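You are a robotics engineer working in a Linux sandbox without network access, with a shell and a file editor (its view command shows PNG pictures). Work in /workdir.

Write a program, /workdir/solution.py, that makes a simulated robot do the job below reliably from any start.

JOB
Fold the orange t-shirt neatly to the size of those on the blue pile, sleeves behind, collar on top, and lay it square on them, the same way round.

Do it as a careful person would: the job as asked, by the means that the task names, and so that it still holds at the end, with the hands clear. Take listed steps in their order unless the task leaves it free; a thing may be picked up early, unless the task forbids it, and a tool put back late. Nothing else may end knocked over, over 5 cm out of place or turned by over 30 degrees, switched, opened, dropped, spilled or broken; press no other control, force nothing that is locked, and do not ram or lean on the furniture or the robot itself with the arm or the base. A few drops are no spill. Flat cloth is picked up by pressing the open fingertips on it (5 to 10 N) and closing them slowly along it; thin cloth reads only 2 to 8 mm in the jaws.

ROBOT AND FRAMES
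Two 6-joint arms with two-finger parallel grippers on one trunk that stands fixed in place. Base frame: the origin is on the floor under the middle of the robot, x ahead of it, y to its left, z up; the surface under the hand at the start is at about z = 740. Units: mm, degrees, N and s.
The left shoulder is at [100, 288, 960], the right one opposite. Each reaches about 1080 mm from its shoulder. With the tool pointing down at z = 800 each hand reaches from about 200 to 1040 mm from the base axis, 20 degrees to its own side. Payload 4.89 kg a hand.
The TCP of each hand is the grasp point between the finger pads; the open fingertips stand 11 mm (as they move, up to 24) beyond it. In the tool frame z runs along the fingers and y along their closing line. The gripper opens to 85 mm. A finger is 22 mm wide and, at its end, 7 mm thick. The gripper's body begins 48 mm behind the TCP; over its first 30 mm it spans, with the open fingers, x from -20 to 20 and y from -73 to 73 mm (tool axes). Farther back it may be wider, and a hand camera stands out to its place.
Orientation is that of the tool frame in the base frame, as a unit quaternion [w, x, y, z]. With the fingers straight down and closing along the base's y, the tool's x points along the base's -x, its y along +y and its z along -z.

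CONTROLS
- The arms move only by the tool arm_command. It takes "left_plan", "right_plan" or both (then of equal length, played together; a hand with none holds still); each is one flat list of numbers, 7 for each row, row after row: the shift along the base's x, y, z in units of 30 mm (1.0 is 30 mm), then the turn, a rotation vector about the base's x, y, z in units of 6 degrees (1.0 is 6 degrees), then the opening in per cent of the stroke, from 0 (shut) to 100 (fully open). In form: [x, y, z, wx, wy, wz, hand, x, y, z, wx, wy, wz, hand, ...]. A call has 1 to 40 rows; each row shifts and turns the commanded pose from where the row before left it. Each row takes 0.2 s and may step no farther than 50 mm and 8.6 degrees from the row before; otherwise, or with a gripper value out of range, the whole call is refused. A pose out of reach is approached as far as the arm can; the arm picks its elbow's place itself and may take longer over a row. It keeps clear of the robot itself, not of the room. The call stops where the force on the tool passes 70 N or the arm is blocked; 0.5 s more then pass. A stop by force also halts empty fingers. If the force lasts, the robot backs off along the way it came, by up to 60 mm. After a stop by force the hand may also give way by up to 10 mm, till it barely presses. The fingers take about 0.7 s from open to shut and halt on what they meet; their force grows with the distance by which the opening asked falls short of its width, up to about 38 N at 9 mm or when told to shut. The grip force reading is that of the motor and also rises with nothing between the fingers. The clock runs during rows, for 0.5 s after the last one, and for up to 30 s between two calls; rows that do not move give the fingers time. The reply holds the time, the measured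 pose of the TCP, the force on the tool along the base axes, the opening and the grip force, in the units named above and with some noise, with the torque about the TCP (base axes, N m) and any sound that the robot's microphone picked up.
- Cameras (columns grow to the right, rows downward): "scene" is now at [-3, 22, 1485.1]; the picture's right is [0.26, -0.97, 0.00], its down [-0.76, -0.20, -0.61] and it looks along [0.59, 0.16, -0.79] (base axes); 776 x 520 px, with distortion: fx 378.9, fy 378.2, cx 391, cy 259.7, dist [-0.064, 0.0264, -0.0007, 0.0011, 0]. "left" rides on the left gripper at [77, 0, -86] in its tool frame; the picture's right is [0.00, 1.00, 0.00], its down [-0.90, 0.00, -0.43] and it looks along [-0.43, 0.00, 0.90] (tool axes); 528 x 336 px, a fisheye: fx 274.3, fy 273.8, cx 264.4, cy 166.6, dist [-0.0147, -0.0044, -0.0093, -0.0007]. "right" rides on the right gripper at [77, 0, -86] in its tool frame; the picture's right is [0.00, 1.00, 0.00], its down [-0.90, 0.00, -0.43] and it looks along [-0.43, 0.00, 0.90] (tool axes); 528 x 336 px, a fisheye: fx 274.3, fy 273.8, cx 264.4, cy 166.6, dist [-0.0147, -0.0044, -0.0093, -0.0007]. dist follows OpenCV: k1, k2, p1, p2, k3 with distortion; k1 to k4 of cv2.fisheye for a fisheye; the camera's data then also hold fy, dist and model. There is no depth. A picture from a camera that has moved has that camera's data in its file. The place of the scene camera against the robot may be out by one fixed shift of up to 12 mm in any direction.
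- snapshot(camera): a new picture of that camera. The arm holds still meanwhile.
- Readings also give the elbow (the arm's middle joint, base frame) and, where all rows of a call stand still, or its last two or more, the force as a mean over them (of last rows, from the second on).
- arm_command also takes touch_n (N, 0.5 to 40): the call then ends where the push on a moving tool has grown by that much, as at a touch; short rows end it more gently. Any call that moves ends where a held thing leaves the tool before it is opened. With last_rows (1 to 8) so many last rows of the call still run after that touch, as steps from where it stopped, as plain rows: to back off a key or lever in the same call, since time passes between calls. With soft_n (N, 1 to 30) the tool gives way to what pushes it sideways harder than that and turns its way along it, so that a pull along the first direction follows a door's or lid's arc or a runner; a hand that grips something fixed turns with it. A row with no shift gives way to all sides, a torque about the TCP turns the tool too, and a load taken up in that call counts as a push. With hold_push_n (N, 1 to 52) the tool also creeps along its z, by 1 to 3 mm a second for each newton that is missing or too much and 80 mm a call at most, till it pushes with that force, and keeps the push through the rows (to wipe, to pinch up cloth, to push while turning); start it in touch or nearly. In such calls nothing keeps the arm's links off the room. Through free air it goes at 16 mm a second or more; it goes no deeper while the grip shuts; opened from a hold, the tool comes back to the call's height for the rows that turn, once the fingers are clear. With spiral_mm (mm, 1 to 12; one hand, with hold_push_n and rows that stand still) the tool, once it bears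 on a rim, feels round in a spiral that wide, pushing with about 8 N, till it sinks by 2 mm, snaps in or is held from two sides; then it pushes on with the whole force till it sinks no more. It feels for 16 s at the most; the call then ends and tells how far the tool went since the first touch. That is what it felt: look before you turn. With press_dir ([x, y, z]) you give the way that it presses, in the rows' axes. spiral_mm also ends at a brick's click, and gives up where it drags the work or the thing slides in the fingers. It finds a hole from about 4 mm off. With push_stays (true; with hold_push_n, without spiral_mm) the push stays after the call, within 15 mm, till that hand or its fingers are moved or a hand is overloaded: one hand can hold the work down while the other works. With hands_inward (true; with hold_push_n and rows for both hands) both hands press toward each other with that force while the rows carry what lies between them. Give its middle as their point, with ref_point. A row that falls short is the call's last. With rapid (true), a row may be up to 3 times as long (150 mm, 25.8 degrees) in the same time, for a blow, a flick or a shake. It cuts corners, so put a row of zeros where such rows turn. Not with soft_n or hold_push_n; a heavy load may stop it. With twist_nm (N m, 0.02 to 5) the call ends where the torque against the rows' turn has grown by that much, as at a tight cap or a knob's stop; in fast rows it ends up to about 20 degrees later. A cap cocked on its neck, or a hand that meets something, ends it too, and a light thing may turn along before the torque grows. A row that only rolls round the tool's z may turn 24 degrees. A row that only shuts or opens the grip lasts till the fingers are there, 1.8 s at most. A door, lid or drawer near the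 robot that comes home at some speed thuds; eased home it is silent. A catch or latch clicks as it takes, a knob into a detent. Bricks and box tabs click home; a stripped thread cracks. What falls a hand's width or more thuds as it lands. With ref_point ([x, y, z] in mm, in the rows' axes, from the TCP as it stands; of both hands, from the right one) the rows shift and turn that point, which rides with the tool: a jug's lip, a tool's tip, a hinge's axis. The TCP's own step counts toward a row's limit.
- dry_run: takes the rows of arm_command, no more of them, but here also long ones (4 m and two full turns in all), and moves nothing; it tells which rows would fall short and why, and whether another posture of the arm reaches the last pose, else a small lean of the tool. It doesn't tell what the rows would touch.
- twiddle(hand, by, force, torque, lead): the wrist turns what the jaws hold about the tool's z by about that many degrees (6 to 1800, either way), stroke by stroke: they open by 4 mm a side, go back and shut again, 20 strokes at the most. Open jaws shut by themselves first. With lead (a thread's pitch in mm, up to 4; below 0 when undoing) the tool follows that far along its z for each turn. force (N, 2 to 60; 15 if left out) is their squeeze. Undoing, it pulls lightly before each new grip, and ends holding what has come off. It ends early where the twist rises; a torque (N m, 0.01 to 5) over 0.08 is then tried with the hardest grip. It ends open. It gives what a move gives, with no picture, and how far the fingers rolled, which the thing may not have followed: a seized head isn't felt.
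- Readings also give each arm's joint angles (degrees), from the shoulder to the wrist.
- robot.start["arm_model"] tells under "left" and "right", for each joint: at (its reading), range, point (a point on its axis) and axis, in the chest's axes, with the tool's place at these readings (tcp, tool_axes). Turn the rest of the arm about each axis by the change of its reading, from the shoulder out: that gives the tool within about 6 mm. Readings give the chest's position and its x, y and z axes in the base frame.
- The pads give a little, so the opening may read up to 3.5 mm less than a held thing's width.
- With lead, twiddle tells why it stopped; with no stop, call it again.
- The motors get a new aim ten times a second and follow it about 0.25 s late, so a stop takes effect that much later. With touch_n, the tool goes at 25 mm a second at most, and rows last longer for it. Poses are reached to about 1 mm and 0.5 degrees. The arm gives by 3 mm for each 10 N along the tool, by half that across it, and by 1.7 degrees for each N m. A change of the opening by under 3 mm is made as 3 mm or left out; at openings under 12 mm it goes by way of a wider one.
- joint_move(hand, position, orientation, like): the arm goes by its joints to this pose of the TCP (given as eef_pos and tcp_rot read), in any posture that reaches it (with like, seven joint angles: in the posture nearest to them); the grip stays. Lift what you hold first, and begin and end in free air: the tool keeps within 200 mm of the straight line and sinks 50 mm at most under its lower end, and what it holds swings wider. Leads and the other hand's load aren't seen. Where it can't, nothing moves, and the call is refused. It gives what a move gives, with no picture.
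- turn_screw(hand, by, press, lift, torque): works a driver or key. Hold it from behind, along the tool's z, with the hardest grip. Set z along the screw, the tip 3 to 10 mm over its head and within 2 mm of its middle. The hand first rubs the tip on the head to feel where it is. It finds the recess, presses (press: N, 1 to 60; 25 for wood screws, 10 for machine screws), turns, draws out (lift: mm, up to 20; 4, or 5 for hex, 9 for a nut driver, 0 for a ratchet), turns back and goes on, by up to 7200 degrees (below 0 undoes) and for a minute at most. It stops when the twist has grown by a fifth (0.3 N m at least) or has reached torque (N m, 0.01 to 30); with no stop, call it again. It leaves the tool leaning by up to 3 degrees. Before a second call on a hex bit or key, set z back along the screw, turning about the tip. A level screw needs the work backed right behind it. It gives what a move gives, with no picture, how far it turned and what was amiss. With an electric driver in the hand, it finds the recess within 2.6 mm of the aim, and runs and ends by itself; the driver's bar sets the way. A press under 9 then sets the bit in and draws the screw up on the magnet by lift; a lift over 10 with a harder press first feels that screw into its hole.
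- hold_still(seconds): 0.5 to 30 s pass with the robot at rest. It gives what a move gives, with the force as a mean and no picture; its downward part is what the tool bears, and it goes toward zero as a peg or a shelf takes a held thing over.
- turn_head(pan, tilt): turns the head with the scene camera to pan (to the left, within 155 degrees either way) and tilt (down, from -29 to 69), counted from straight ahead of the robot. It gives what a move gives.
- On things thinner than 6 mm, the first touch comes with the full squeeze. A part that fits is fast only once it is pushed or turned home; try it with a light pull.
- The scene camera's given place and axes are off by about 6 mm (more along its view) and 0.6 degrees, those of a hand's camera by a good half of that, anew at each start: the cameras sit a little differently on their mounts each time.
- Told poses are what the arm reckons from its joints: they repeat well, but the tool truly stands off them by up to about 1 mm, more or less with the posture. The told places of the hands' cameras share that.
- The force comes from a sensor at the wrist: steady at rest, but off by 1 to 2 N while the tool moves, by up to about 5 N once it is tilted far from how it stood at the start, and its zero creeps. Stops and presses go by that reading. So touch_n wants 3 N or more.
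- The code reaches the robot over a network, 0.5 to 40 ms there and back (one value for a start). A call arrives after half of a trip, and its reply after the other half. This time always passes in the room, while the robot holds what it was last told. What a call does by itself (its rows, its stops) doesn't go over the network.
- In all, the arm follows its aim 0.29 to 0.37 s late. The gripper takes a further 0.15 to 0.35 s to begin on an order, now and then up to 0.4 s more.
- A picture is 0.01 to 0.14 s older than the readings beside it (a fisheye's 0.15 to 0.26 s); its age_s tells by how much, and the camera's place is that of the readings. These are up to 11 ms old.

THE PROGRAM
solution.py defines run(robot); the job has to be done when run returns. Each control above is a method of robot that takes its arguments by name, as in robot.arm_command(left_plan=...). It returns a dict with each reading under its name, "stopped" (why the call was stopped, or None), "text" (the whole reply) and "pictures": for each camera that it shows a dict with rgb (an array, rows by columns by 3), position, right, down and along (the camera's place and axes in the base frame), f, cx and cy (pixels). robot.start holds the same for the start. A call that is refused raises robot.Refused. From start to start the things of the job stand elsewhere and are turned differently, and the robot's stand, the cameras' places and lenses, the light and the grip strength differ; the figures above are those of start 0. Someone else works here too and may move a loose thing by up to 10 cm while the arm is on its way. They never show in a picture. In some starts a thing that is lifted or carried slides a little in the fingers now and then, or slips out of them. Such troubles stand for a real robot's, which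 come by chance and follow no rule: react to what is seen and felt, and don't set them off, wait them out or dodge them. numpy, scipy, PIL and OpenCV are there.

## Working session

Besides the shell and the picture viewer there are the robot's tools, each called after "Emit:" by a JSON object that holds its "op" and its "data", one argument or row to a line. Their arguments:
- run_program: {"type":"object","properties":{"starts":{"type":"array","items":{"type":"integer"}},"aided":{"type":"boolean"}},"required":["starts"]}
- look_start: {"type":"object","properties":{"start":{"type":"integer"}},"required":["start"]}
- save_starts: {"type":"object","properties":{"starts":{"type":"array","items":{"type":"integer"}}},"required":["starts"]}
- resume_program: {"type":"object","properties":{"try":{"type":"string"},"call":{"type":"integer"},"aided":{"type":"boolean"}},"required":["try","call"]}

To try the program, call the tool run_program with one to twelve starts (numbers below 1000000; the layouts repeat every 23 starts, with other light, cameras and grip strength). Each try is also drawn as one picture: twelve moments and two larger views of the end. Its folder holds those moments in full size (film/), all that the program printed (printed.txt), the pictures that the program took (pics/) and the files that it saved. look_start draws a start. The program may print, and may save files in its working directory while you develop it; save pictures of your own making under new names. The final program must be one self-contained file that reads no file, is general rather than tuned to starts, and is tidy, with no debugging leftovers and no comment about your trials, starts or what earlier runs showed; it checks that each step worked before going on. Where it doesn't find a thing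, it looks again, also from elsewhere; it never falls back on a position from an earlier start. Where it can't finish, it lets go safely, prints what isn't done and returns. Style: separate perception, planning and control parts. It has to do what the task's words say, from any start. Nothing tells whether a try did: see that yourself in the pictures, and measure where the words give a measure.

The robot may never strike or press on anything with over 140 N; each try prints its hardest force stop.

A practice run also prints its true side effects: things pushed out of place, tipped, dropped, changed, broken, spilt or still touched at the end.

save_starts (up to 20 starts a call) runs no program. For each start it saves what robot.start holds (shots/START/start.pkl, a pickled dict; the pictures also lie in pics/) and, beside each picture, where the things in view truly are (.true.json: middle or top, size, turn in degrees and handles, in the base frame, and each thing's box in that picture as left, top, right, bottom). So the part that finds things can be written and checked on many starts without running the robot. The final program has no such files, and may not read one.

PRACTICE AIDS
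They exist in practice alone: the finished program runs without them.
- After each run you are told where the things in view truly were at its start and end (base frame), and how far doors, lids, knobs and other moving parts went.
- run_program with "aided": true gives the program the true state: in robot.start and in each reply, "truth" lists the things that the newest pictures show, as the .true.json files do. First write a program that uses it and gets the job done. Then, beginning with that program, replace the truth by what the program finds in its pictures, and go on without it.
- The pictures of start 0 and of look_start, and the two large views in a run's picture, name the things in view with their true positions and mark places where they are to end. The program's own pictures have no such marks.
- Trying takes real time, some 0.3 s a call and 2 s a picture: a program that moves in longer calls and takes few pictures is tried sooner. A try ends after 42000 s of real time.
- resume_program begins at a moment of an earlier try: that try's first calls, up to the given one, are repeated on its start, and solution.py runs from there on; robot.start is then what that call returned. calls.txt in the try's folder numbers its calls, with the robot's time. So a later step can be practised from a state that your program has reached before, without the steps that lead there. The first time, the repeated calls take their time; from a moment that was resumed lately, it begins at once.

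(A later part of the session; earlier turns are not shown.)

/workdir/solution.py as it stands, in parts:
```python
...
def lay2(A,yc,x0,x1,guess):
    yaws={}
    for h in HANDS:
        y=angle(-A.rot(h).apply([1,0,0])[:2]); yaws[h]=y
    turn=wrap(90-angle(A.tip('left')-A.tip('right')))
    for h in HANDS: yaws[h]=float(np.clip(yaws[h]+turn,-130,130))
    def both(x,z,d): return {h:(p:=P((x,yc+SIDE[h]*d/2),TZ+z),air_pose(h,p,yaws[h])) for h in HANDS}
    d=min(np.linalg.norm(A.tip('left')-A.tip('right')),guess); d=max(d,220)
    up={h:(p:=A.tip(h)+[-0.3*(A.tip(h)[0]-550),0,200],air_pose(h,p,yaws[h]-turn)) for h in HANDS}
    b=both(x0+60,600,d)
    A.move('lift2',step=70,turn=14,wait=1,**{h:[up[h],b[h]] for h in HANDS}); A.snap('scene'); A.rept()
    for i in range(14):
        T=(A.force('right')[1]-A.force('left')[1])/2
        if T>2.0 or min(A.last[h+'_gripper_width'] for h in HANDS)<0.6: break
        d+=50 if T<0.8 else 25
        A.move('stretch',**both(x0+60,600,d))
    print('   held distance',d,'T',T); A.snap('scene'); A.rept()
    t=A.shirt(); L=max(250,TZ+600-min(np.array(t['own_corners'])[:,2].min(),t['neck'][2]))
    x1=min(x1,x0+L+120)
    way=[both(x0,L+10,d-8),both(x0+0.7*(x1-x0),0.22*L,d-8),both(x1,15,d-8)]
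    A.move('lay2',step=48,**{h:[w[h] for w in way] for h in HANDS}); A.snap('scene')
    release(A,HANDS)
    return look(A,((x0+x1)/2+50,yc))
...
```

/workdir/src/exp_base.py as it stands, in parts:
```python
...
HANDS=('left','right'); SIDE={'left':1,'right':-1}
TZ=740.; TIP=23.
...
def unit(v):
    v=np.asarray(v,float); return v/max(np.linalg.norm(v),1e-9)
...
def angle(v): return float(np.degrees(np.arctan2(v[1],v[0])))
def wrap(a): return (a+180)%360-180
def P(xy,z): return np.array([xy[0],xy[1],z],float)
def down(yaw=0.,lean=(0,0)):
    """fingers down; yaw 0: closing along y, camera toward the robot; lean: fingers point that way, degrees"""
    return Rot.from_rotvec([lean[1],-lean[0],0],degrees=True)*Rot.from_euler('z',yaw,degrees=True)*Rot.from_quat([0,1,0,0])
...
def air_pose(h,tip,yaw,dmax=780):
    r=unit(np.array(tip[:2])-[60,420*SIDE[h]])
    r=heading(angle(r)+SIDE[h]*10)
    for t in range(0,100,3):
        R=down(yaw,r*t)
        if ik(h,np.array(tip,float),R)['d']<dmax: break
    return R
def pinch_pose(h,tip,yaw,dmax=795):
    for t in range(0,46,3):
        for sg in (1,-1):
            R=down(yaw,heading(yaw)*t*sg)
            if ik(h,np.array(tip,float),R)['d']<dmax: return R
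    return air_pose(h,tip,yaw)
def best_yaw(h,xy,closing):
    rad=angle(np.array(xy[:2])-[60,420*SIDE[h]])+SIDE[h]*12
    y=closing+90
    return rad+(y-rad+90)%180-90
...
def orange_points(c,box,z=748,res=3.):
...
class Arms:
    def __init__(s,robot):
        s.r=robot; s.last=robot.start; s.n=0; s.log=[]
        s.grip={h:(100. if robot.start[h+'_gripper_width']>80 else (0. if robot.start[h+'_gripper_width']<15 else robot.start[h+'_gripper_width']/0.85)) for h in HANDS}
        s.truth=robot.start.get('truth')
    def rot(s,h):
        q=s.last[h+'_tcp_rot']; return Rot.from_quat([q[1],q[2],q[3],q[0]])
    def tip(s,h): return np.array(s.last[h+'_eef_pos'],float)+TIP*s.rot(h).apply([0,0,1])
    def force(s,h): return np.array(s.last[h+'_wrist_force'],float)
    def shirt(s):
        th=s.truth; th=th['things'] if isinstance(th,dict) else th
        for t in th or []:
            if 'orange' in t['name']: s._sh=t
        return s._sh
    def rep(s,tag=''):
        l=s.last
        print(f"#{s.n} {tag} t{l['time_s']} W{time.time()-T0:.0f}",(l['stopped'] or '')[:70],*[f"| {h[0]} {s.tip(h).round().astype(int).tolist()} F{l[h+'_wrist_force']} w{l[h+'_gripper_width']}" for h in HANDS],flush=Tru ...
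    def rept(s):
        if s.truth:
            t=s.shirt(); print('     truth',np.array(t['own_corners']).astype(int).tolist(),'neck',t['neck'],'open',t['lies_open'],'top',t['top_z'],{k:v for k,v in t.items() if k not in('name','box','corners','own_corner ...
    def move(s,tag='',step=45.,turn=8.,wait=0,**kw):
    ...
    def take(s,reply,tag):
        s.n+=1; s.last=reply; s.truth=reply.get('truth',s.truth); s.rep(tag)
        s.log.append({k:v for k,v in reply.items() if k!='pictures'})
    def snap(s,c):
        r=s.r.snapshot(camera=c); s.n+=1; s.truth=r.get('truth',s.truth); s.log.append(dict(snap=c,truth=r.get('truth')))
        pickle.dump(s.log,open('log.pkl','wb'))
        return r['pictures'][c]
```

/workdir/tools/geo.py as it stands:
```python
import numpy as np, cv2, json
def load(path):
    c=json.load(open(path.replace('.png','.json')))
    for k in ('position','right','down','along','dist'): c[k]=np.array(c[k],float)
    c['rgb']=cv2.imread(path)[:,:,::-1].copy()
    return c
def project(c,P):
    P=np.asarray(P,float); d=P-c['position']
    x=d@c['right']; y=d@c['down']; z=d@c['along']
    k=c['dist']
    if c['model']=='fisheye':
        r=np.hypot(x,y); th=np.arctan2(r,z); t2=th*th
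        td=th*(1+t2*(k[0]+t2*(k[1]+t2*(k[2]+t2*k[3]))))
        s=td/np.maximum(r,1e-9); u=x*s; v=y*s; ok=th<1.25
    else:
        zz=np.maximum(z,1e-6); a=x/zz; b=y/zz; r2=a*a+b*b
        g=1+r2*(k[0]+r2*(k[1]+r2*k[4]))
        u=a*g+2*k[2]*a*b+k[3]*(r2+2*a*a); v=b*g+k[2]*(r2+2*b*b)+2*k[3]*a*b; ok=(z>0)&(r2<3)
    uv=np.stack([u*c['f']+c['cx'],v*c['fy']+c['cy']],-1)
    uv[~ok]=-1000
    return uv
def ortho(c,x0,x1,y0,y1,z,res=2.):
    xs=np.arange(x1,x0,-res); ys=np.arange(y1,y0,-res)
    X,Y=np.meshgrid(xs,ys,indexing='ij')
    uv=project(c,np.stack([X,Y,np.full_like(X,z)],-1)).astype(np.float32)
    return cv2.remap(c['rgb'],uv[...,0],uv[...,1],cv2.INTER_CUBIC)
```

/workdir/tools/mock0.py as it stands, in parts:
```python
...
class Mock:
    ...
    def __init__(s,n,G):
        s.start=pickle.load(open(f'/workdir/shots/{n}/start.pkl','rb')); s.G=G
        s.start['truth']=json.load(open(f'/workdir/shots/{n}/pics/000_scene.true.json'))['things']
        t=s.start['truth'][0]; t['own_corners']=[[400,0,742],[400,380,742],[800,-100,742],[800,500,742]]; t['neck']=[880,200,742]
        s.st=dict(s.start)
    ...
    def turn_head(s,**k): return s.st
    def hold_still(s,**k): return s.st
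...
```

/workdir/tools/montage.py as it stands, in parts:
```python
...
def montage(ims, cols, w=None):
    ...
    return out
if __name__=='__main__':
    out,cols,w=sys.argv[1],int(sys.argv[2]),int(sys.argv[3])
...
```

View /workdir/view/o.png

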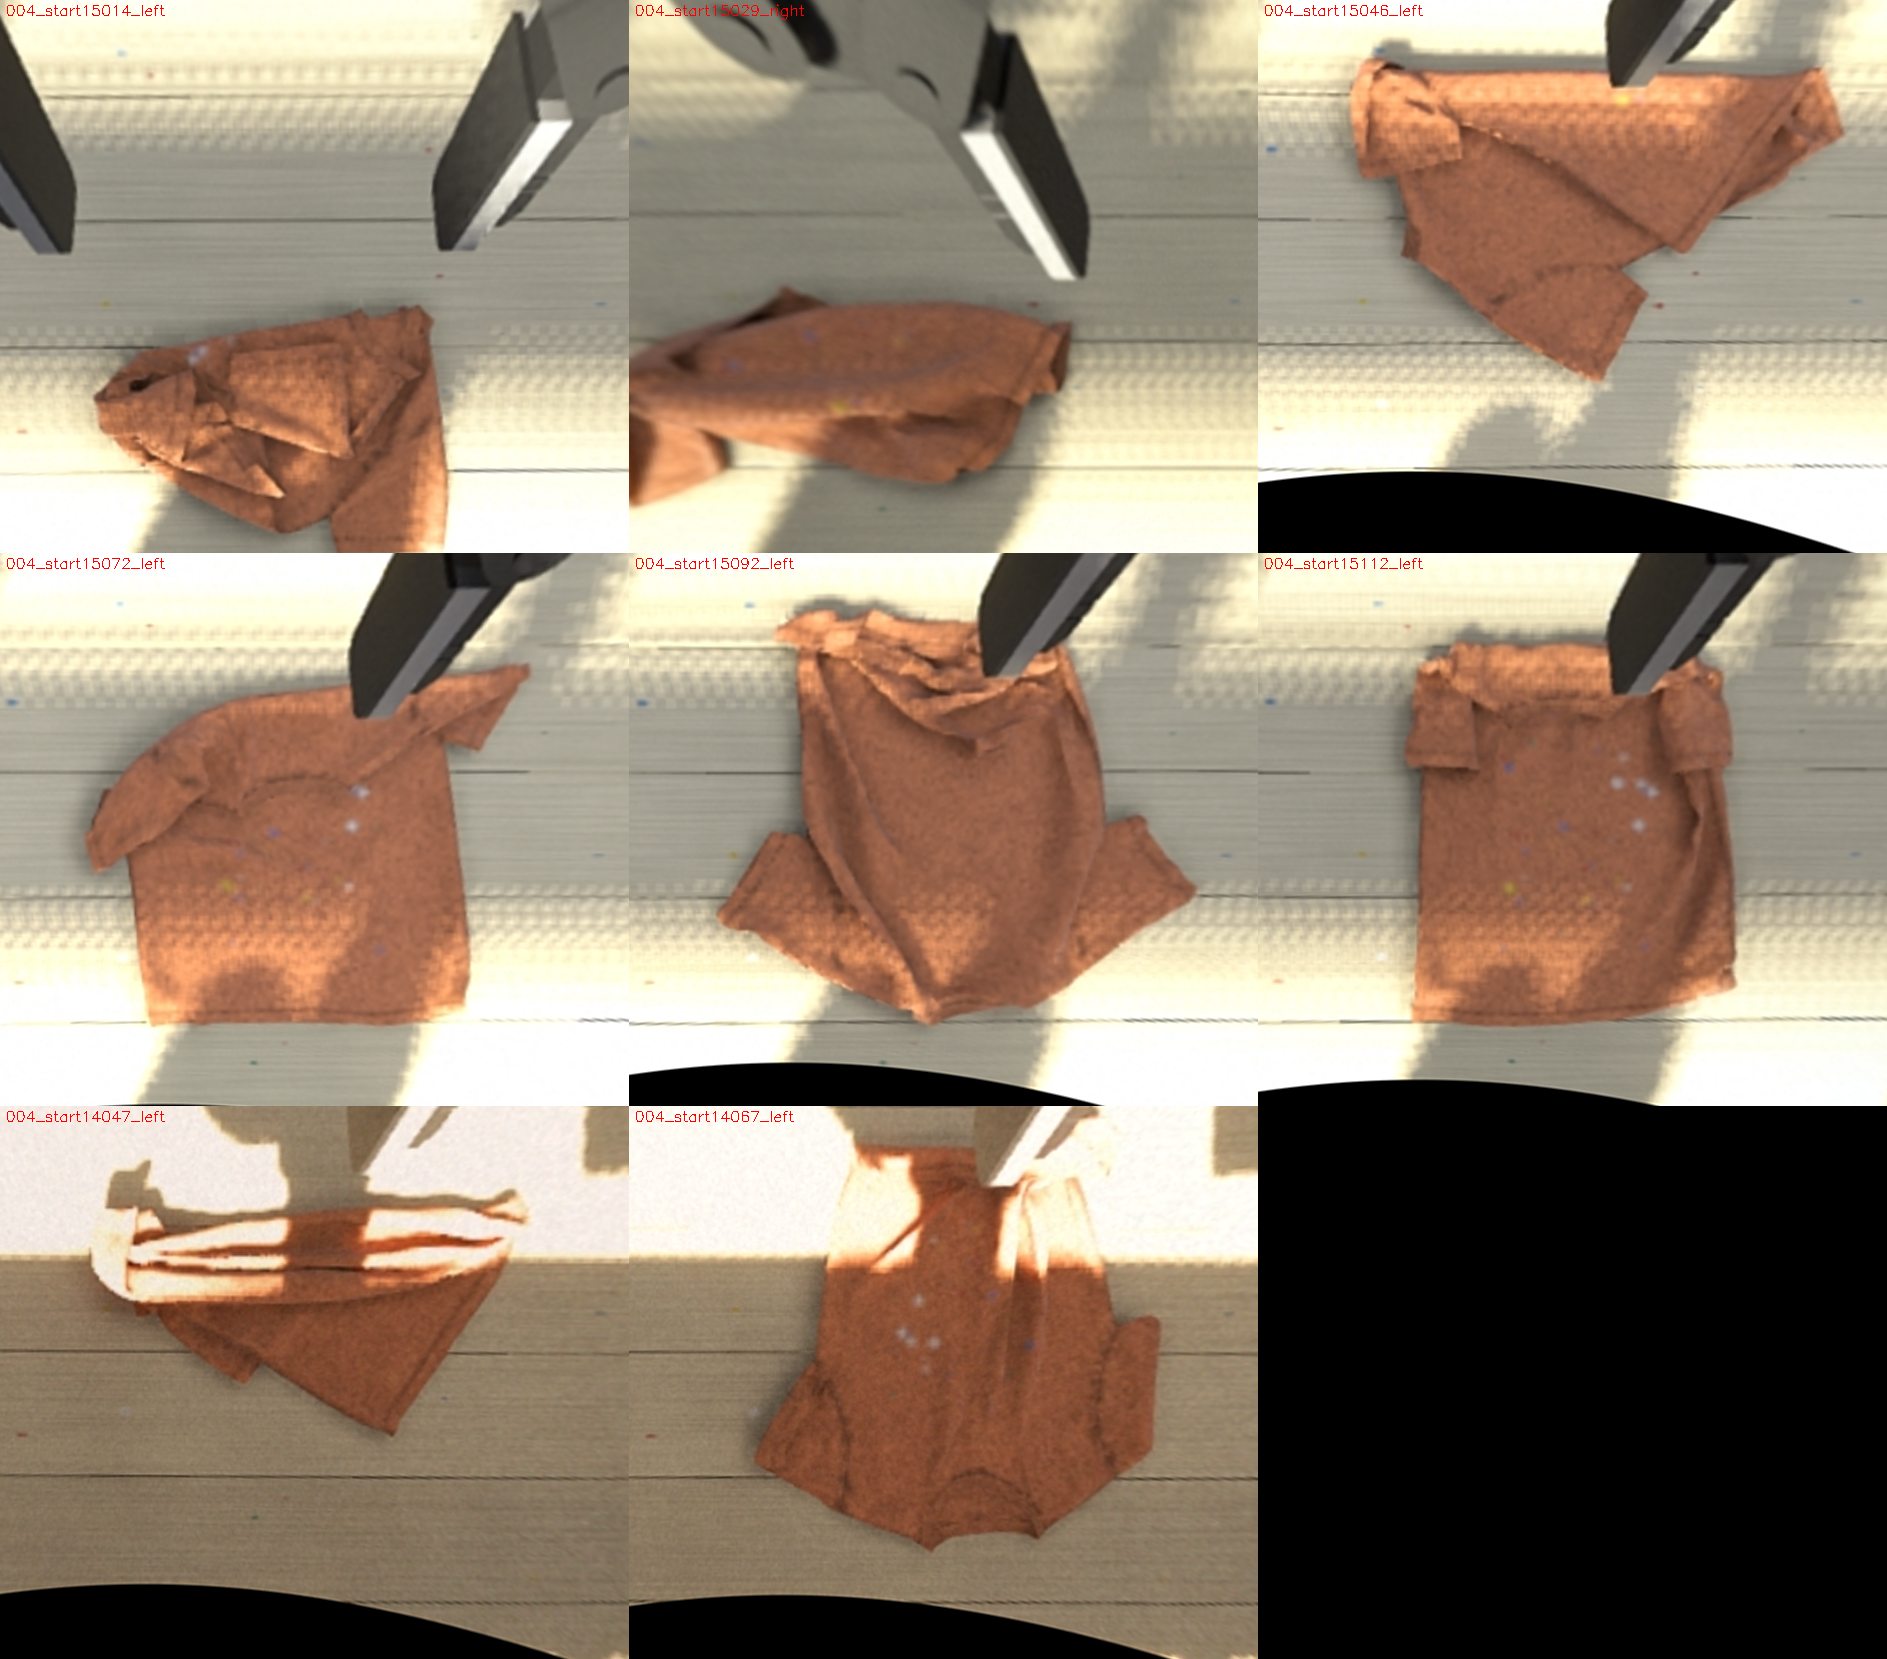

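```bash
cd /workdir; cat > src/e3lib.py <<'EOF'
def pinch(A,pts,opening=50,force=7,z0=744,pics=True):
    R={}
    for h,(xy,cl) in pts.items(): R[h]=pinch_pose(h,P(xy,TZ+90),best_yaw(h,xy,cl),805)
    A.move('over',step=110,turn=22,**{h:[(P(pts[h][0],TZ+90),R[h],opening),(None,)] for h in pts})
    if pics:
        for h in pts: A.snap(h)
    F0={h:A.force(h)[2] for h in pts}
    A.move('down',**{h:[(P(pts[h][0],z0+10),R[h]),(P(pts[h][0],z0),R[h])] for h in pts})
    rows={}
    for h in pts:
        dz=float(np.clip((A.force(h)[2]-F0[h]-force)*0.35,-2.5,8))
        rows[h]=[[0,0,dz/30,0,0,0,opening]]+[[0,0,0.5/30,0,0,0,opening*f] for f in (.66,.33,0)]+[[0,0,0.1/30,0,0,0,0]]*2
    A.rows(rows,'pinch')
    if pics:
        for h in pts: A.snap(h)
    return {h:best_yaw(h,*pts[h]) for h in pts}
def look(A,c,z=1130):
    A.move('look',step=110,turn=22,left=[(P((c[0]+90,max(c[1]+150,60)),z),down(0,(-12,0)),100),(None,)],right=[(P((c[0]-30,min(c[1]-150,-60)),z),down(0,(-12,0)),100),(None,)])
    pics={k:A.snap(k) for k in ('scene','left','right')}; A.rept(); return pics
def release(A,hands,away=None):
    away=away or {h:np.zeros(2) for h in hands}
    A.move('open',**{h:[(A.tip(h)+[0,0,.2*i],None,50) for i in range(1,6)]+[(A.tip(h)+P(away[h],30),),(A.tip(h)+P(away[h],75),),(A.tip(h)+P(away[h],120),)] for h in hands},step=47)
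def tip_of(pts,d,inset=20):
    s=pts@d; near=pts[s>s.max()-45]; end=pts[s>s.max()-10].mean(0); ax=unit(end-near.mean(0))
    return end-inset*ax,angle(ax)+90
def lay2(A,yc,xa,xb,guess,L,known=False):
    """hands go from xa (high) to xb (low)"""
    yaws={h:angle(-A.rot(h).apply([1,0,0])[:2]) for h in HANDS}
    turn=wrap(90-angle(A.tip('left')-A.tip('right')))
    up={h:(p:=A.tip(h)+[0.3*(xa-A.tip(h)[0]),0,220],air_pose(h,p,yaws[h])) for h in HANDS}
    for h in HANDS: yaws[h]=float(np.clip(yaws[h]+turn,-130,130))
    def both(x,z,d): return {h:(p:=P((x,yc+SIDE[h]*d/2),TZ+z),air_pose(h,p,yaws[h])) for h in HANDS}
    d=np.linalg.norm(A.tip('left')-A.tip('right'))
    d=d-12 if known else max(min(d,9999),guess)
    H=L+60
    b=both(xa,H,d)
    A.move('lift2',step=80,turn=14,wait=1,**{h:[up[h],b[h]] for h in HANDS}); A.snap('scene'); A.rept()
    for i in range(8):
        T=(A.force('right')[1]-A.force('left')[1])/2
        if T>1.5 or min(A.last[h+'_gripper_width'] for h in HANDS)<0.6: break
        d+=12 if known else 35
        A.move('stretch',**both(xa,H,d))
    if T>3: d-=min(25,(T-2)*3)
    print('   held distance',d,'T',T); A.snap('scene'); A.rept()
    sg=np.sign(xb-xa)
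    way=[both(xa+10*sg,L-10,d),both(xa+0.62*(xb-xa),0.25*L,d),both(xb-50*sg,25,d),both(xb,12,d)]
    A.move('lay2',step=48,**{h:[w[h] for w in way] for h in HANDS}); A.snap('scene')
    release(A,HANDS,{h:np.array([10*sg,8*SIDE[h]]) for h in HANDS})
    return look(A,((xa+xb)/2+20*sg,yc))
def frame(A):
    t=A.shirt(); c=np.array(t['own_corners'])[:,:2]; n=np.array(t['neck'][:2]); m=(c[0]+c[1])/2
    v=unit(n-m); u=np.array([-v[1],v[0]]); front=(c[0]-m)@u>0
    return c,n,m,u,v,front
def byy(a,b): return (a,b) if a[1]>b[1] else (b,a)
def corner_near(pts,p,d,r=45):
    q=pts[np.linalg.norm(pts-p,axis=1)<r]
    if len(q)<5: return p
    s=q@d; return q[s>s.max()-4].mean(0)
def hem_grips(A,pts):
    c,n,m,u,v,front=frame(A); out={}
    for h,p in zip(HANDS,byy(c[0],c[1])):
        o=u*np.sign((p-m)@u); k=corner_near(pts,p,unit(o-v),35); print('   hem',h,p,k.round())
        out[h]=(k-13*o+15*v,angle(o))
    return out
def allpts(pics,box):
    return np.vstack([orange_points(pics[h],box,743,2.) for h in HANDS])
def arc(A,h,to,zend=14,hf=0.7):
    a=A.tip(h); b=P(to,TZ+zend); r=np.linalg.norm((b-a)[:2])/2; R=A.rot(h)
    n=int(np.clip(r/18,5,10)); yaw=angle(-R.apply([1,0,0])[:2])
    return [(p:=a+(b-a)*(1-np.cos(t))/2+[0,0,hf*r*np.sin(t)],R) for t in np.linspace(0,np.pi,n+1)[1:]]
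def side_folds(A,grips,n,u,zend,UF=100):
    pinch(A,grips,45)
    for h in HANDS:
        p=grips[h][0]; ug=(p-n)@u; sg=np.sign(ug); tgt=p+u*(sg*(2*UF+4)-2*ug)
        A.move('fold',**{h:arc(A,h,tgt,zend+(4 if h=='right' else 0))}); A.snap('scene'); A.snap(h)
        release(A,[h],{h:-sg*u*8}); A.rept()
        if h=='left': A.move('clear',step=110,left=[(A.tip(h)+[-30,280,60],),(None,)])
EOF
cat > src/e3.py <<'EOF'
def run(robot):
    A=Arms(robot); A.rep('start'); A.rept()
    c=np.array(A.shirt()['centre'])
    if c[0]>520: box=(315,1090,-190,640); xc=560; ya,yb=-120,480; yc=130; x0,x1=330,870
    else: box=(220,990,-345,535); xc=520; ya,yb=-200,400; yc=40; x0,x1=290,830
    A.take(robot.turn_head(pan=4,tilt=47),'head')
    pics=look(A,c[:2]-[40,0],1050)
    pts=orange_points(pics['left'],box,745,2.); k=np.array(A.shirt()['own_corners'][3][:2])
    far=pts[np.argmax(np.linalg.norm(pts-pts.mean(0),axis=1))]; print('farthest',far,'sleeve',k)
    q=pts[np.linalg.norm(pts-k,axis=1)<60]; far=q[np.argmax(np.linalg.norm(q-pts.mean(0),axis=1))]
    xy,cl=tip_of(q,unit(far-pts.mean(0))); print('tip',xy,cl)
    A.move('away',step=110,right=((450,-480,1050),down(0)))
    yaw=pinch(A,{'left':(xy,cl)})['left']
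    top=P((xc,ya),TZ+640)
    A.move('lift',step=80,turn=14,wait=1,left=[(A.tip('left')+[0,0,250],),(top,air_pose('left',top,yaw))]); A.snap('scene'); A.rept()
    A.move('lay',step=48,left=[(p:=P((xc,ya+(yb-ya)*f),TZ+z),air_pose('left',p,yaw)) for f,z in ((.03,520),(.7,130),(1,25))],right=[(None,),(None,),(P((xc-20,ya+30),1080),down(0,(-12,0)),100)],turn=8)
    A.snap('scene'); pic=A.snap('right'); A.rept()
    pts=orange_points(pic,box); xy,cl=tip_of(pts,np.array([0,-1.])); print('tip',xy,cl)
    pinch(A,{'right':(xy,cl)})
    pics=lay2(A,yc,x0+100,x1-50,0,340)
    for it in range(3):
        c,n,m,u,v,front=frame(A); pts=allpts(pics,box); mid=pts.mean(0)
        if it==0 and np.linalg.norm(c[2]-c[3])>230 or it==1 and not done:
            g={}
            for h,p in zip(HANDS,byy(c[2],c[3])):
                o=unit(p-mid); k=corner_near(pts,p,o,30); g[h]=(k-24*o,angle(o)+90)
            pinch(A,g); pics=lay2(A,yc,x0,x1-60,440,390); done=True; continue
        if it==0: done=False
        keep=done and not front
        pinch(A,hem_grips(A,pts),45)
        toward=(v[0]>0)==keep
        pics=lay2(A,yc,*((x1,x0) if toward else (x0,x1)),280,460,known=done)
        if done: break
    c,n,m,u,v,front=frame(A); print('FLAT? front',front)
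    if front or A.shirt()['lies_open']<0.7: return
    pts=allpts(pics,box); g={}
    for h,p in zip(HANDS,byy(c[2],c[3])):
        o=u*np.sign((p-n)@u); ax=unit(o*0.87-v*0.5); dn=unit(-o*0.5-v*0.87)
        g[h]=(p+35*dn-16*ax,angle(o))
    side_folds(A,g,n,u,16)
    pics=look(A,(n+m)/2)
    n0,u0,v0=n,u,v
    g={}
    c,n,m,u,v,front=frame(A)
    for h,p in zip(HANDS,byy(c[0],c[1])):
        o=u0*np.sign((p-n0)@u0); g[h]=(p-10*o+22*v0,angle(o)); print('hem u',(p-n0)@u0)
    side_folds(A,g,n0,u0,12)
    pics=look(A,(n+m)/2)
    A.take(robot.hold_still(seconds=2),'still'); A.snap('scene'); A.rept()
EOF
cat src/exp_base.py src/e3lib.py src/e3.py > solution.py; sed -i "s/t\['neck'\]=\[880,200,742\]/t['neck']=[860,130,742]; t['own_corners']=[[400,-35,742],[400,295,742],[750,380,742],[750,-120,742]]; t['lies_open']=.9/; s/^        t=s.start\['truth'\]\[0\]; t\['own_corners'\]=\[\[400,0,742\],\[400,380,742\],\[800,-100,742\],\[800,500,742\]\];/        t=s.start['truth'][0]; s.k=t['own_corners'][3];/" tools/mock0.py; sed -i "s/k=np.array(A.shirt()\['own_corners'\]\[3\]\[:2\])/k=np.array(getattr(robot,'__dict__',{}).get('k',A.shirt()['own_corners'][3])[:2])/" solution.py;  for i in 14 15; do python3 tools/mock0.py $i 2>&1| grep -v truth | cut -c1-130 | grep -A1 -E '!!!|still|Error|tip|farth|FLAT'; done; cat src/exp_base.py src/e3lib.py src/e3.py > solution.py
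```

```text
farthest [ 603. -136.] sleeve [515. 129.]
tip [514.45944612 127.41417123] 236.3800397265195
#6 away(4) t2.4 W0  | l [615, 187, 1050] F[0, -3.0, 0] w85.0 | r [450, -480, 1050] F[0, 3.0, 0] w85.0
--
tip [566.39978258 -33.40094331] -20.181132164839255
#17 over(5) t16.0 W0  | l [560, 480, 765] F[0, -3.0, 0] w3 | r [566, -33, 830] F[0, 3.0, 0] w42.5
--
!!!  left d191 q6 -8 left d164 q6 -8
#67 lay2(18) t58.6 W0  | l [330, 324, 752] F[0, -3.0, 0] w3 | r [330, -64, 752] F[0, 3.0, 0] w3
!!!  left d164 q6 -8 left d164 q6 -8 left d164 q6 -8 left d164 q6 -8 left d164 q6 -8 left d164 q6 -11 left d192 q6 -11
#69 open(8) t60.7 W0  | l [320, 332, 872] F[0, -3.0, 0] w42.5 | r [320, -72, 872] F[0, 3.0, 0] w42.5
--
FLAT? front False
#74 over(5) t63.7 W0  | l [728, 349, 830] F[0, -3.0, 0] w38.25 | r [728, -89, 830] F[0, 3.0, 0] w38.25
--
#114 still t92.8 W0  | l [720, 280, 1130] F[0, 0, 0] w85.0 | r [600, -60, 1130] F[0, 0, 0] w85.0
farthest [406. -13.] sleeve [400. -31.]
tip [425.81588286 -30.64473871] 223.87337121787922
#6 away(3) t2.2 W0  | l [522, 60, 1050] F[0, -3.0, 0] w85.0 | r [450, -480, 1050] F[0, 3.0, 0] w85.0
--
tip [ 487.72390217 -185.78390579] 17.87772911365765
#17 over(5) t15.4 W0  | l [520, 400, 765] F[0, -3.0, 0] w3 | r [488, -186, 830] F[0, 3.0, 0] w42.5
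--
!!!  left d196 q6 12 left d173 q6 13
#65 lay2(18) t56.8 W0  | l [290, 234, 752] F[0, -3.0, 0] w3 | r [290, -154, 752] F[0, 3.0, 0] w3
!!!  left d173 q6 13 left d173 q6 13 left d174 q6 13 left d174 q6 13 left d174 q6 13 left d173 q6 12 left d199 q6 12
#67 open(8) t58.9 W0  | l [280, 242, 872] F[0, -3.0, 0] w42.5 | r [280, -162, 872] F[0, 3.0, 0] w42.5
--
FLAT? front False
#72 over(5) t61.9 W0  | l [728, 349, 830] F[0, -3.0, 0] w38.25 | r [728, -89, 830] F[0, 3.0, 0] w38.25
--
#112 still t91.0 W0  | l [720, 280, 1130] F[0, 0, 0] w85.0 | r [600, -60, 1130] F[0, 0, 0] w85.0
```

```bash
cd /workdir; sed -i 's/\*((x1,x0) if toward else (x0,x1))/*((920,400) if toward else (x0,x1))/' src/e3.py; cat src/exp_base.py src/e3lib.py src/e3.py > solution.py
```

```text
(no output)
```

Emit:
{"op": "run_program", "data": {
  "starts": [14,15],
  "aided": true
}}

```text
start 14: the program ran to its end; ended at 146 s after 110 calls; force stops 0; side effects: none; picture: runs/005_start14/film.png
truly, at the start (base frame, mm): orange t-shirt middle [565.0, 37.0, 770.0], its own corners (two of the hem, then the upper outer ends) [[489.0, 61.0, 742.0], [553.0, 9.0, 745.0], [549.0, -48.0, 741.0], [515.0, 129.0, 741.0]], the middle of its top edge [663.0, 7.0, 749.0], 18% lying open; folded t-shirt middle [588.0, -324.0, 771.0], turned -72.0 degrees; folded t-shirt middle [590.0, -326.0, 750.0], turned -75.0 degrees
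truly, at the end (base frame, mm): orange t-shirt middle [695.0, 166.0, 750.0], its own corners (two of the hem, then the upper outer ends) [[782.0, 258.0, 767.0], [818.0, 69.0, 777.0], [612.0, 155.0, 760.0], [592.0, 226.0, 756.0]], the middle of its top edge [489.0, 180.0, 742.0], 47% lying open
87, 224, 757]] neck [488.0, 180.0, 742.0] open 0.66 top 777.0 {}
#80 clear(4) t116.1 W2893  | l [567, 465, 934] F[-0.7, -0.4, -0.2] w43.2 | r [590, -51, 744] F[0.2, -1.2, 2.4] w4.0
#81 fold(11) t119.0 W2954  | l [568, 465, 934] F[-0.2, -0.5, -0.3] w43.2 | r [623, 182, 760] F[0.4, -0.8, 0.5] w4.0
#84 open(8) t122.1 W3017  | l [568, 465, 934] F[-0.2, -0.3, -0.1] w43.2 | r [624, 190, 880] F[0.1, -0.5, -0.5] w42.0
     truth [[786, 259, 770], [811, -12, 767], [601, 160, 757], [587, 225, 756]] neck [488.0, 180.0, 742.0] open 0.49 top 779.0 {}
#85 look(5) t124.0 W3020  | l [752, 310, 1131] F[-0.6, -0.5, 0.6] w85.2 | r [632, -60, 1130] F[-0.1, 0.3, -0.4] w85.2
     truth [[786, 259, 770], [811, -12, 767], [601, 160, 757], [587, 225, 756]] neck [488.0, 180.0, 742.0] open 0.49 top 779.0 {}
hem u -115.60253339198745
hem u 148.93659723050746
#89 over(5) t125.8 W3027  | l [762, 252, 830] F[-0.6, -0.1, -0.4] w38.4 | r [791, 1, 829] F[0.3, -0.4, 0.0] w38.4
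#92 down(3) t127.2 W3043  | l [764, 253, 746] F[-1.7, 0.5, 4.9] w38.8 | r [790, 1, 745] F[0.0, -0.4, 0.5] w38.4
#93 pinch(6) t131.0 W3128  | l [763, 252, 747] F[-0.4, -0.8, 6.1] w2.4 | r [791, 1, 744] F[-0.1, -0.1, 2.3] w1.6
#96 fold(5) t132.8 W3171  | l [761, 245, 750] F[-0.3, 0.3, 0.9] w2.4 | r [791, 1, 744] F[0.1, 0.0, 2.4] w1.6
#99 open(8) t135.7 W3230  | l [760, 237, 870] F[-0.5, 0.0, -0.4] w42.4 | r [791, 2, 744] F[-0.3, -0.2, 2.8] w1.6
     truth [[781, 258, 767], [808, -16, 768], [612, 156, 760], [592, 226, 756]] neck [489.0, 180.0, 742.0] open 0.49 top 778.0 {}
#100 clear(4) t137.2 W3256  | l [730, 517, 930] F[-0.3, -0.6, 0.0] w42.4 | r [791, 1, 744] F[0.1, -0.3, 2.1] w1.6
#101 fold(5) t138.8 W3283  | l [730, 518, 930] F[-0.1, -0.5, -0.5] w42.4 | r [801, 74, 756] F[0.4, -0.7, 1.2] w1.6
#104 open(8) t141.6 W3331  | l [730, 517, 930] F[0.0, -0.6, 0.0] w42.4 | r [802, 82, 876] F[-0.4, -0.2, -0.4] w42.4
     truth [[782, 258, 767], [817, 69, 777], [612, 155, 760], [592, 226, 756]] neck [489.0, 180.0, 742.0] open 0.47 top 791.0 {}
#105 look(5) t143.3 W3338  | l [733, 301, 1130] F[-0.2, -1.0, 0.8] w84.8 | r [613, -60, 1130] F[0.0, 0.1, -0.1] w85.2
     truth [[782, 258, 767], [818, 69, 777], [612, 155, 760], [592, 226, 756]] neck [489.0, 180.0, 742.0] open 0.47 top 791.0 {}
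#109 still t145.9 W3346  | l [733, 301, 1129] F[-0.3, -0.9, 0.1] w84.8 | r [613, -61, 1130] F[0.1, 0.3, -0.4] w85.2
     truth [[782, 258, 767], [818, 69, 777], [612, 155, 760], [592, 226, 756]] neck [489.0, 180.0, 742.0] open 0.47 top 791.0 {}

start 15: the program ran to its end; ended at 155 s after 110 calls; force stops 0; side effects: none; picture: runs/005_start15/film.png
truly, at the start (base frame, mm): orange t-shirt middle [472.0, -108.0, 770.0], its own corners (two of the hem, then the upper outer ends) [[391.0, -103.0, 742.0], [466.0, -138.0, 745.0], [476.0, -194.0, 741.0], [400.0, -31.0, 741.0]], the middle of its top edge [573.0, -113.0, 749.0], 18% lying open; folded t-shirt middle [522.0, -469.0, 771.0], turned -96.0 degrees; folded t-shirt middle [519.0, -482.0, 750.0], turned -98.0 degrees
truly, at the end (base frame, mm): orange t-shirt middle [638.0, 43.0, 750.0], its own corners (two of the hem, then the upper outer ends) [[774.0, 157.0, 763.0], [763.0, -77.0, 772.0], [543.0, 43.0, 777.0], [538.0, 51.0, 757.0]], the middle of its top edge [429.0, 47.0, 742.0], 47% lying open
[529, -195, 741], [532, 51, 764]] neck [429.0, 47.0, 742.0] open 0.67 top 775.0 {}
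#80 clear(4) t116.0 W2786  | l [516, 312, 935] F[0.4, -0.2, 0.0] w42.4 | r [551, -173, 745] F[0.5, 0.6, 3.6] w3.6
#81 fold(11) t118.9 W2839  | l [516, 313, 935] F[-0.2, -0.2, -0.1] w42.4 | r [558, 71, 759] F[-0.1, -0.6, 1.4] w3.6
#84 open(8) t122.0 W2896  | l [516, 312, 935] F[-0.2, -0.1, 0.3] w42.4 | r [558, 79, 879] F[0.2, 0.3, 0.6] w42.8
     truth [[777, 169, 763], [772, -100, 766], [536, 43, 777], [531, 49, 757]] neck [429.0, 47.0, 742.0] open 0.48 top 785.0 {}
#85 look(4) t124.5 W2901  | l [708, 198, 1130] F[0.6, -0.1, 0.0] w85.2 | r [589, -102, 1129] F[0.5, 0.1, -0.4] w85.2
     truth [[777, 169, 763], [772, -100, 766], [536, 43, 777], [531, 49, 757]] neck [429.0, 47.0, 742.0] open 0.48 top 785.0 {}
hem u -126.56216719701467
hem u 142.4448982750382
#89 over(5) t126.3 W2908  | l [755, 161, 830] F[0.0, 0.0, 0.4] w38.4 | r [751, -89, 830] F[0.3, 0.8, 0.9] w38.8
#92 down(3) t127.6 W2924  | l [755, 159, 745] F[-0.4, -0.4, 3.3] w38.8 | r [750, -89, 745] F[0.3, 0.7, 2.9] w38.8
#93 pinch(6) t139.7 W3180  | l [754, 159, 744] F[0.1, -0.4, 0.5] w0.0 | r [750, -89, 746] F[1.0, 0.1, 4.4] w3.2
#96 fold(5) t141.4 W3223  | l [754, 131, 752] F[0.4, 0.2, 0.0] w0.0 | r [750, -89, 746] F[1.0, 0.5, 4.1] w3.2
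#99 open(8) t144.3 W3289  | l [753, 123, 872] F[-0.1, 0.2, 0.5] w42.4 | r [750, -89, 747] F[0.6, 0.2, 3.7] w3.2
     truth [[774, 157, 763], [768, -106, 766], [544, 43, 777], [538, 51, 757]] neck [429.0, 47.0, 742.0] open 0.48 top 785.0 {}
#100 clear(4) t145.8 W3320  | l [723, 403, 931] F[-0.2, 0.2, 0.3] w42.4 | r [751, -89, 746] F[-0.3, 0.3, 5.0] w3.2
#101 fold(5) t147.5 W3349  | l [723, 403, 932] F[-0.5, 0.2, 0.1] w42.4 | r [752, -28, 754] F[0.0, -0.2, 0.8] w3.2
#104 open(8) t150.4 W3392  | l [723, 403, 931] F[-0.5, -0.1, 0.4] w42.4 | r [753, -20, 874] F[0.4, 0.1, -0.9] w43.2
     truth [[774, 157, 763], [763, -77, 772], [543, 43, 777], [538, 51, 757]] neck [429.0, 47.0, 742.0] open 0.47 top 785.0 {}
#105 look(4) t152.6 W3400  | l [692, 190, 1131] F[0.4, -0.4, -0.6] w84.8 | r [571, -109, 1131] F[0.2, 0.0, -1.0] w85.2
     truth [[774, 157, 763], [763, -77, 772], [543, 43, 777], [538, 51, 757]] neck [429.0, 47.0, 742.0] open 0.47 top 785.0 {}
#109 still t155.2 W3408  | l [692, 190, 1131] F[0.4, -0.3, -0.8] w84.8 | r [571, -109, 1130] F[0.0, -0.1, -0.9] w85.2
     truth [[774, 157, 763], [763, -77, 772], [543, 43, 777], [538, 51, 757]] neck [429.0, 47.0, 742.0] open 0.47 top 785.0 {}
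```

```bash
cd /workdir; for s in 14 15; do grep -E 'pinch|down|held|farth|FLAT|hem ' runs/005_start$s/printed.txt | cut -c1-150 | sed 's/ F\[[-0-9.]*, [-0-9.]*, / F[/g' | head -24; grep -A1 ' look' runs/005_start$s/printed.txt | grep truth | cut -c1-150| head -6; done
cat > tools/looks.py <<'EOF'
import sys,glob; sys.path.insert(0,'/workdir/tools')
from geo import *; from montage import montage
def looks(r,cam='left'):
    al=sorted(glob.glob(f'/workdir/runs/{r}/pics/*{cam}.png'))
    return [a for a in al if json.load(open(a.replace('png','json')))['position'][2]>1190 and '/000_' not in a]
if __name__=='__main__':
    ims=[]
    for r,yc in (('005_start15',40),('005_start14',130)):
        for f in looks(r):
            c=load(f); i=ortho(c,380,940,yc-300,yc+300,745,1.25)[:,:,::-1].copy(); cv2.putText(i,r+f[-13:-4],(5,15),0,.5,(0,0,255)); ims.append(i)
    cv2.imwrite('view/o.png',montage(ims,4))
EOF
python3 tools/looks.py
```

```text
farthest [489. 142.] sleeve [515. 129.]
#9 down(3) t7.7 W38  | l [509, 126, 744] F[0.5] w42.4 | r [450, -480, 1050] F[-0.2] w85.2
#10 pinch(6) t15.5 W326  | l [510, 125, 745] F[4.6] w6.4 | r [450, -480, 1050] F[-0.2] w85.2
#19 down(3) t29.2 W734  | l [560, 479, 765] F[0.1] w6.4 | r [518, 61, 744] F[1.0] w42.8
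#20 pinch(6) t37.3 W962  | l [560, 479, 765] F[0.2] w6.4 | r [518, 61, 744] F[2.9] w5.2
   held distance 456.01668599850325 T 1.95
#36 down(3) t53.1 W1313  | l [834, 357, 746] F[4.7] w42.8 | r [558, 46, 744] F[0.6] w43.2
#37 pinch(6) t61.0 W1633  | l [835, 358, 748] F[6.3] w10.0 | r [558, 45, 744] F[1.5] w4.8
   held distance 466.75 T 4.75
   hem left [611. 333.] [587. 355.]
   hem right [510.  41.] [513.  38.]
#54 down(3) t77.1 W2036  | l [604, 343, 745] F[5.2] w38.8 | r [528, 51, 744] F[0.6] w38.8
#55 pinch(6) t84.7 W2252  | l [603, 342, 746] F[6.3] w6.4 | r [529, 52, 744] F[2.1] w4.4
   held distance 299.01941625997057 T 2.3
FLAT? front False
#72 down(3) t101.5 W2491  | l [623, 349, 745] F[2.1] w38.8 | r [590, -51, 744] F[0.2] w38.8
#73 pinch(6) t109.5 W2721  | l [623, 349, 746] F[4.8] w4.0 | r [590, -51, 744] F[2.4] w4.4
hem u -115.60253339198745
hem u 148.93659723050746
#92 down(3) t127.2 W3043  | l [764, 253, 746] F[4.9] w38.8 | r [790, 1, 745] F[0.5] w38.4
#93 pinch(6) t131.0 W3128  | l [763, 252, 747] F[6.1] w2.4 | r [791, 1, 744] F[2.3] w1.6
     truth [[489, 61, 742], [553, 9, 745], [549, -48, 741], [515, 129, 741]] neck [663.0, 7.0, 749.0] open 0.18 top 828.0 {}
     truth [[629, 146, 756], [809, -116, 746], [534, 46, 743], [836, 366, 765]] neck [627.0, 314.0, 742.0] open 0.58 top 791.0 {}
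     truth [[611, 333, 742], [510, 41, 747], [841, -52, 746], [813, 380, 770]] neck [717.0, 192.0, 746.0] open 0.58 top 791.0 {}
     truth [[820, 299, 759], [857, -30, 757], [563, -79, 745], [605, 383, 761]] neck [486.0, 186.0, 742.0] open 0.8 top 769.0 {}
     truth [[786, 259, 770], [811, -12, 767], [601, 160, 757], [587, 225, 756]] neck [488.0, 180.0, 742.0] open 0.49 top 779.0 {}
     truth [[782, 258, 767], [818, 69, 777], [612, 155, 760], [592, 226, 756]] neck [489.0, 180.0, 742.0] open 0.47 top 791.0 {}
farthest [386. -13.] sleeve [400. -31.]
#9 down(3) t7.4 W41  | l [404, -30, 744] F[1.3] w42.4 | r [450, -480, 1050] F[0.3] w85.2
#10 pinch(6) t15.3 W333  | l [404, -31, 745] F[4.2] w6.4 | r [450, -480, 1050] F[0.3] w85.2
#19 down(3) t28.1 W733  | l [519, 400, 765] F[-0.2] w6.0 | r [504, -28, 744] F[1.5] w42.4
#20 pinch(6) t35.7 W961  | l [519, 400, 765] F[-0.3] w6.0 | r [503, -28, 744] F[3.1] w3.6
   held distance 463.67612516612286 T 1.65
#36 down(3) t51.2 W1291  | l [780, 275, 745] F[3.7] w42.4 | r [520, -48, 744] F[0.9] w43.2
#37 pinch(6) t59.4 W1598  | l [780, 275, 747] F[7.3] w8.4 | r [520, -48, 744] F[3.0] w4.0
   held distance 465.55 T 5.15
   hem left [494. 289.] [496. 287.]
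   hem right [457. -66.] [460. -67.]
#54 down(3) t75.9 W1974  | l [511, 273, 743] F[0.3] w38.8 | r [476, -54, 743] F[1.1] w38.4
#55 pinch(6) t80.0 W2065  | l [511, 273, 744] F[2.8] w2.8 | r [476, -53, 744] F[3.1] w2.4
   held distance 327.84787342225525 T 2.9000000000000004
FLAT? front False
#72 down(3) t95.6 W2315  | l [554, 265, 744] F[0.7] w38.4 | r [550, -174, 744] F[1.3] w38.4
#73 pinch(6) t107.8 W2589  | l [554, 264, 744] F[2.9] w3.2 | r [550, -173, 744] F[3.3] w3.6
hem u -126.56216719701467
hem u 142.4448982750382
#92 down(3) t127.6 W2924  | l [755, 159, 745] F[3.3] w38.8 | r [750, -89, 745] F[2.9] w38.8
#93 pinch(6) t139.7 W3180  | l [754, 159, 744] F[0.5] w0.0 | r [750, -89, 746] F[4.4] w3.2
     truth [[391, -103, 742], [466, -138, 745], [476, -194, 741], [400, -31, 741]] neck [573.0, -113.0, 749.0] open 0.18 top 828.0 {}
     truth [[580, 50, 753], [770, -204, 749], [496, -50, 745], [777, 273, 761]] neck [587.0, 218.0, 742.0] open 0.57 top 786.0 {}
     truth [[494, 289, 748], [457, -66, 744], [780, -147, 742], [802, 283, 750]] neck [687.0, 108.0, 746.0] open 0.65 top 777.0 {}
     truth [[815, 203, 754], [815, -121, 756], [526, -205, 741], [533, 297, 754]] neck [423.0, 55.0, 742.0] open 0.88 top 769.0 {}
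     truth [[777, 169, 763], [772, -100, 766], [536, 43, 777], [531, 49, 757]] neck [429.0, 47.0, 742.0] open 0.48 top 785.0 {}
     truth [[774, 157, 763], [763, -77, 772], [543, 43, 777], [538, 51, 757]] neck [429.0, 47.0, 742.0] open 0.47 top 785.0 {}
```

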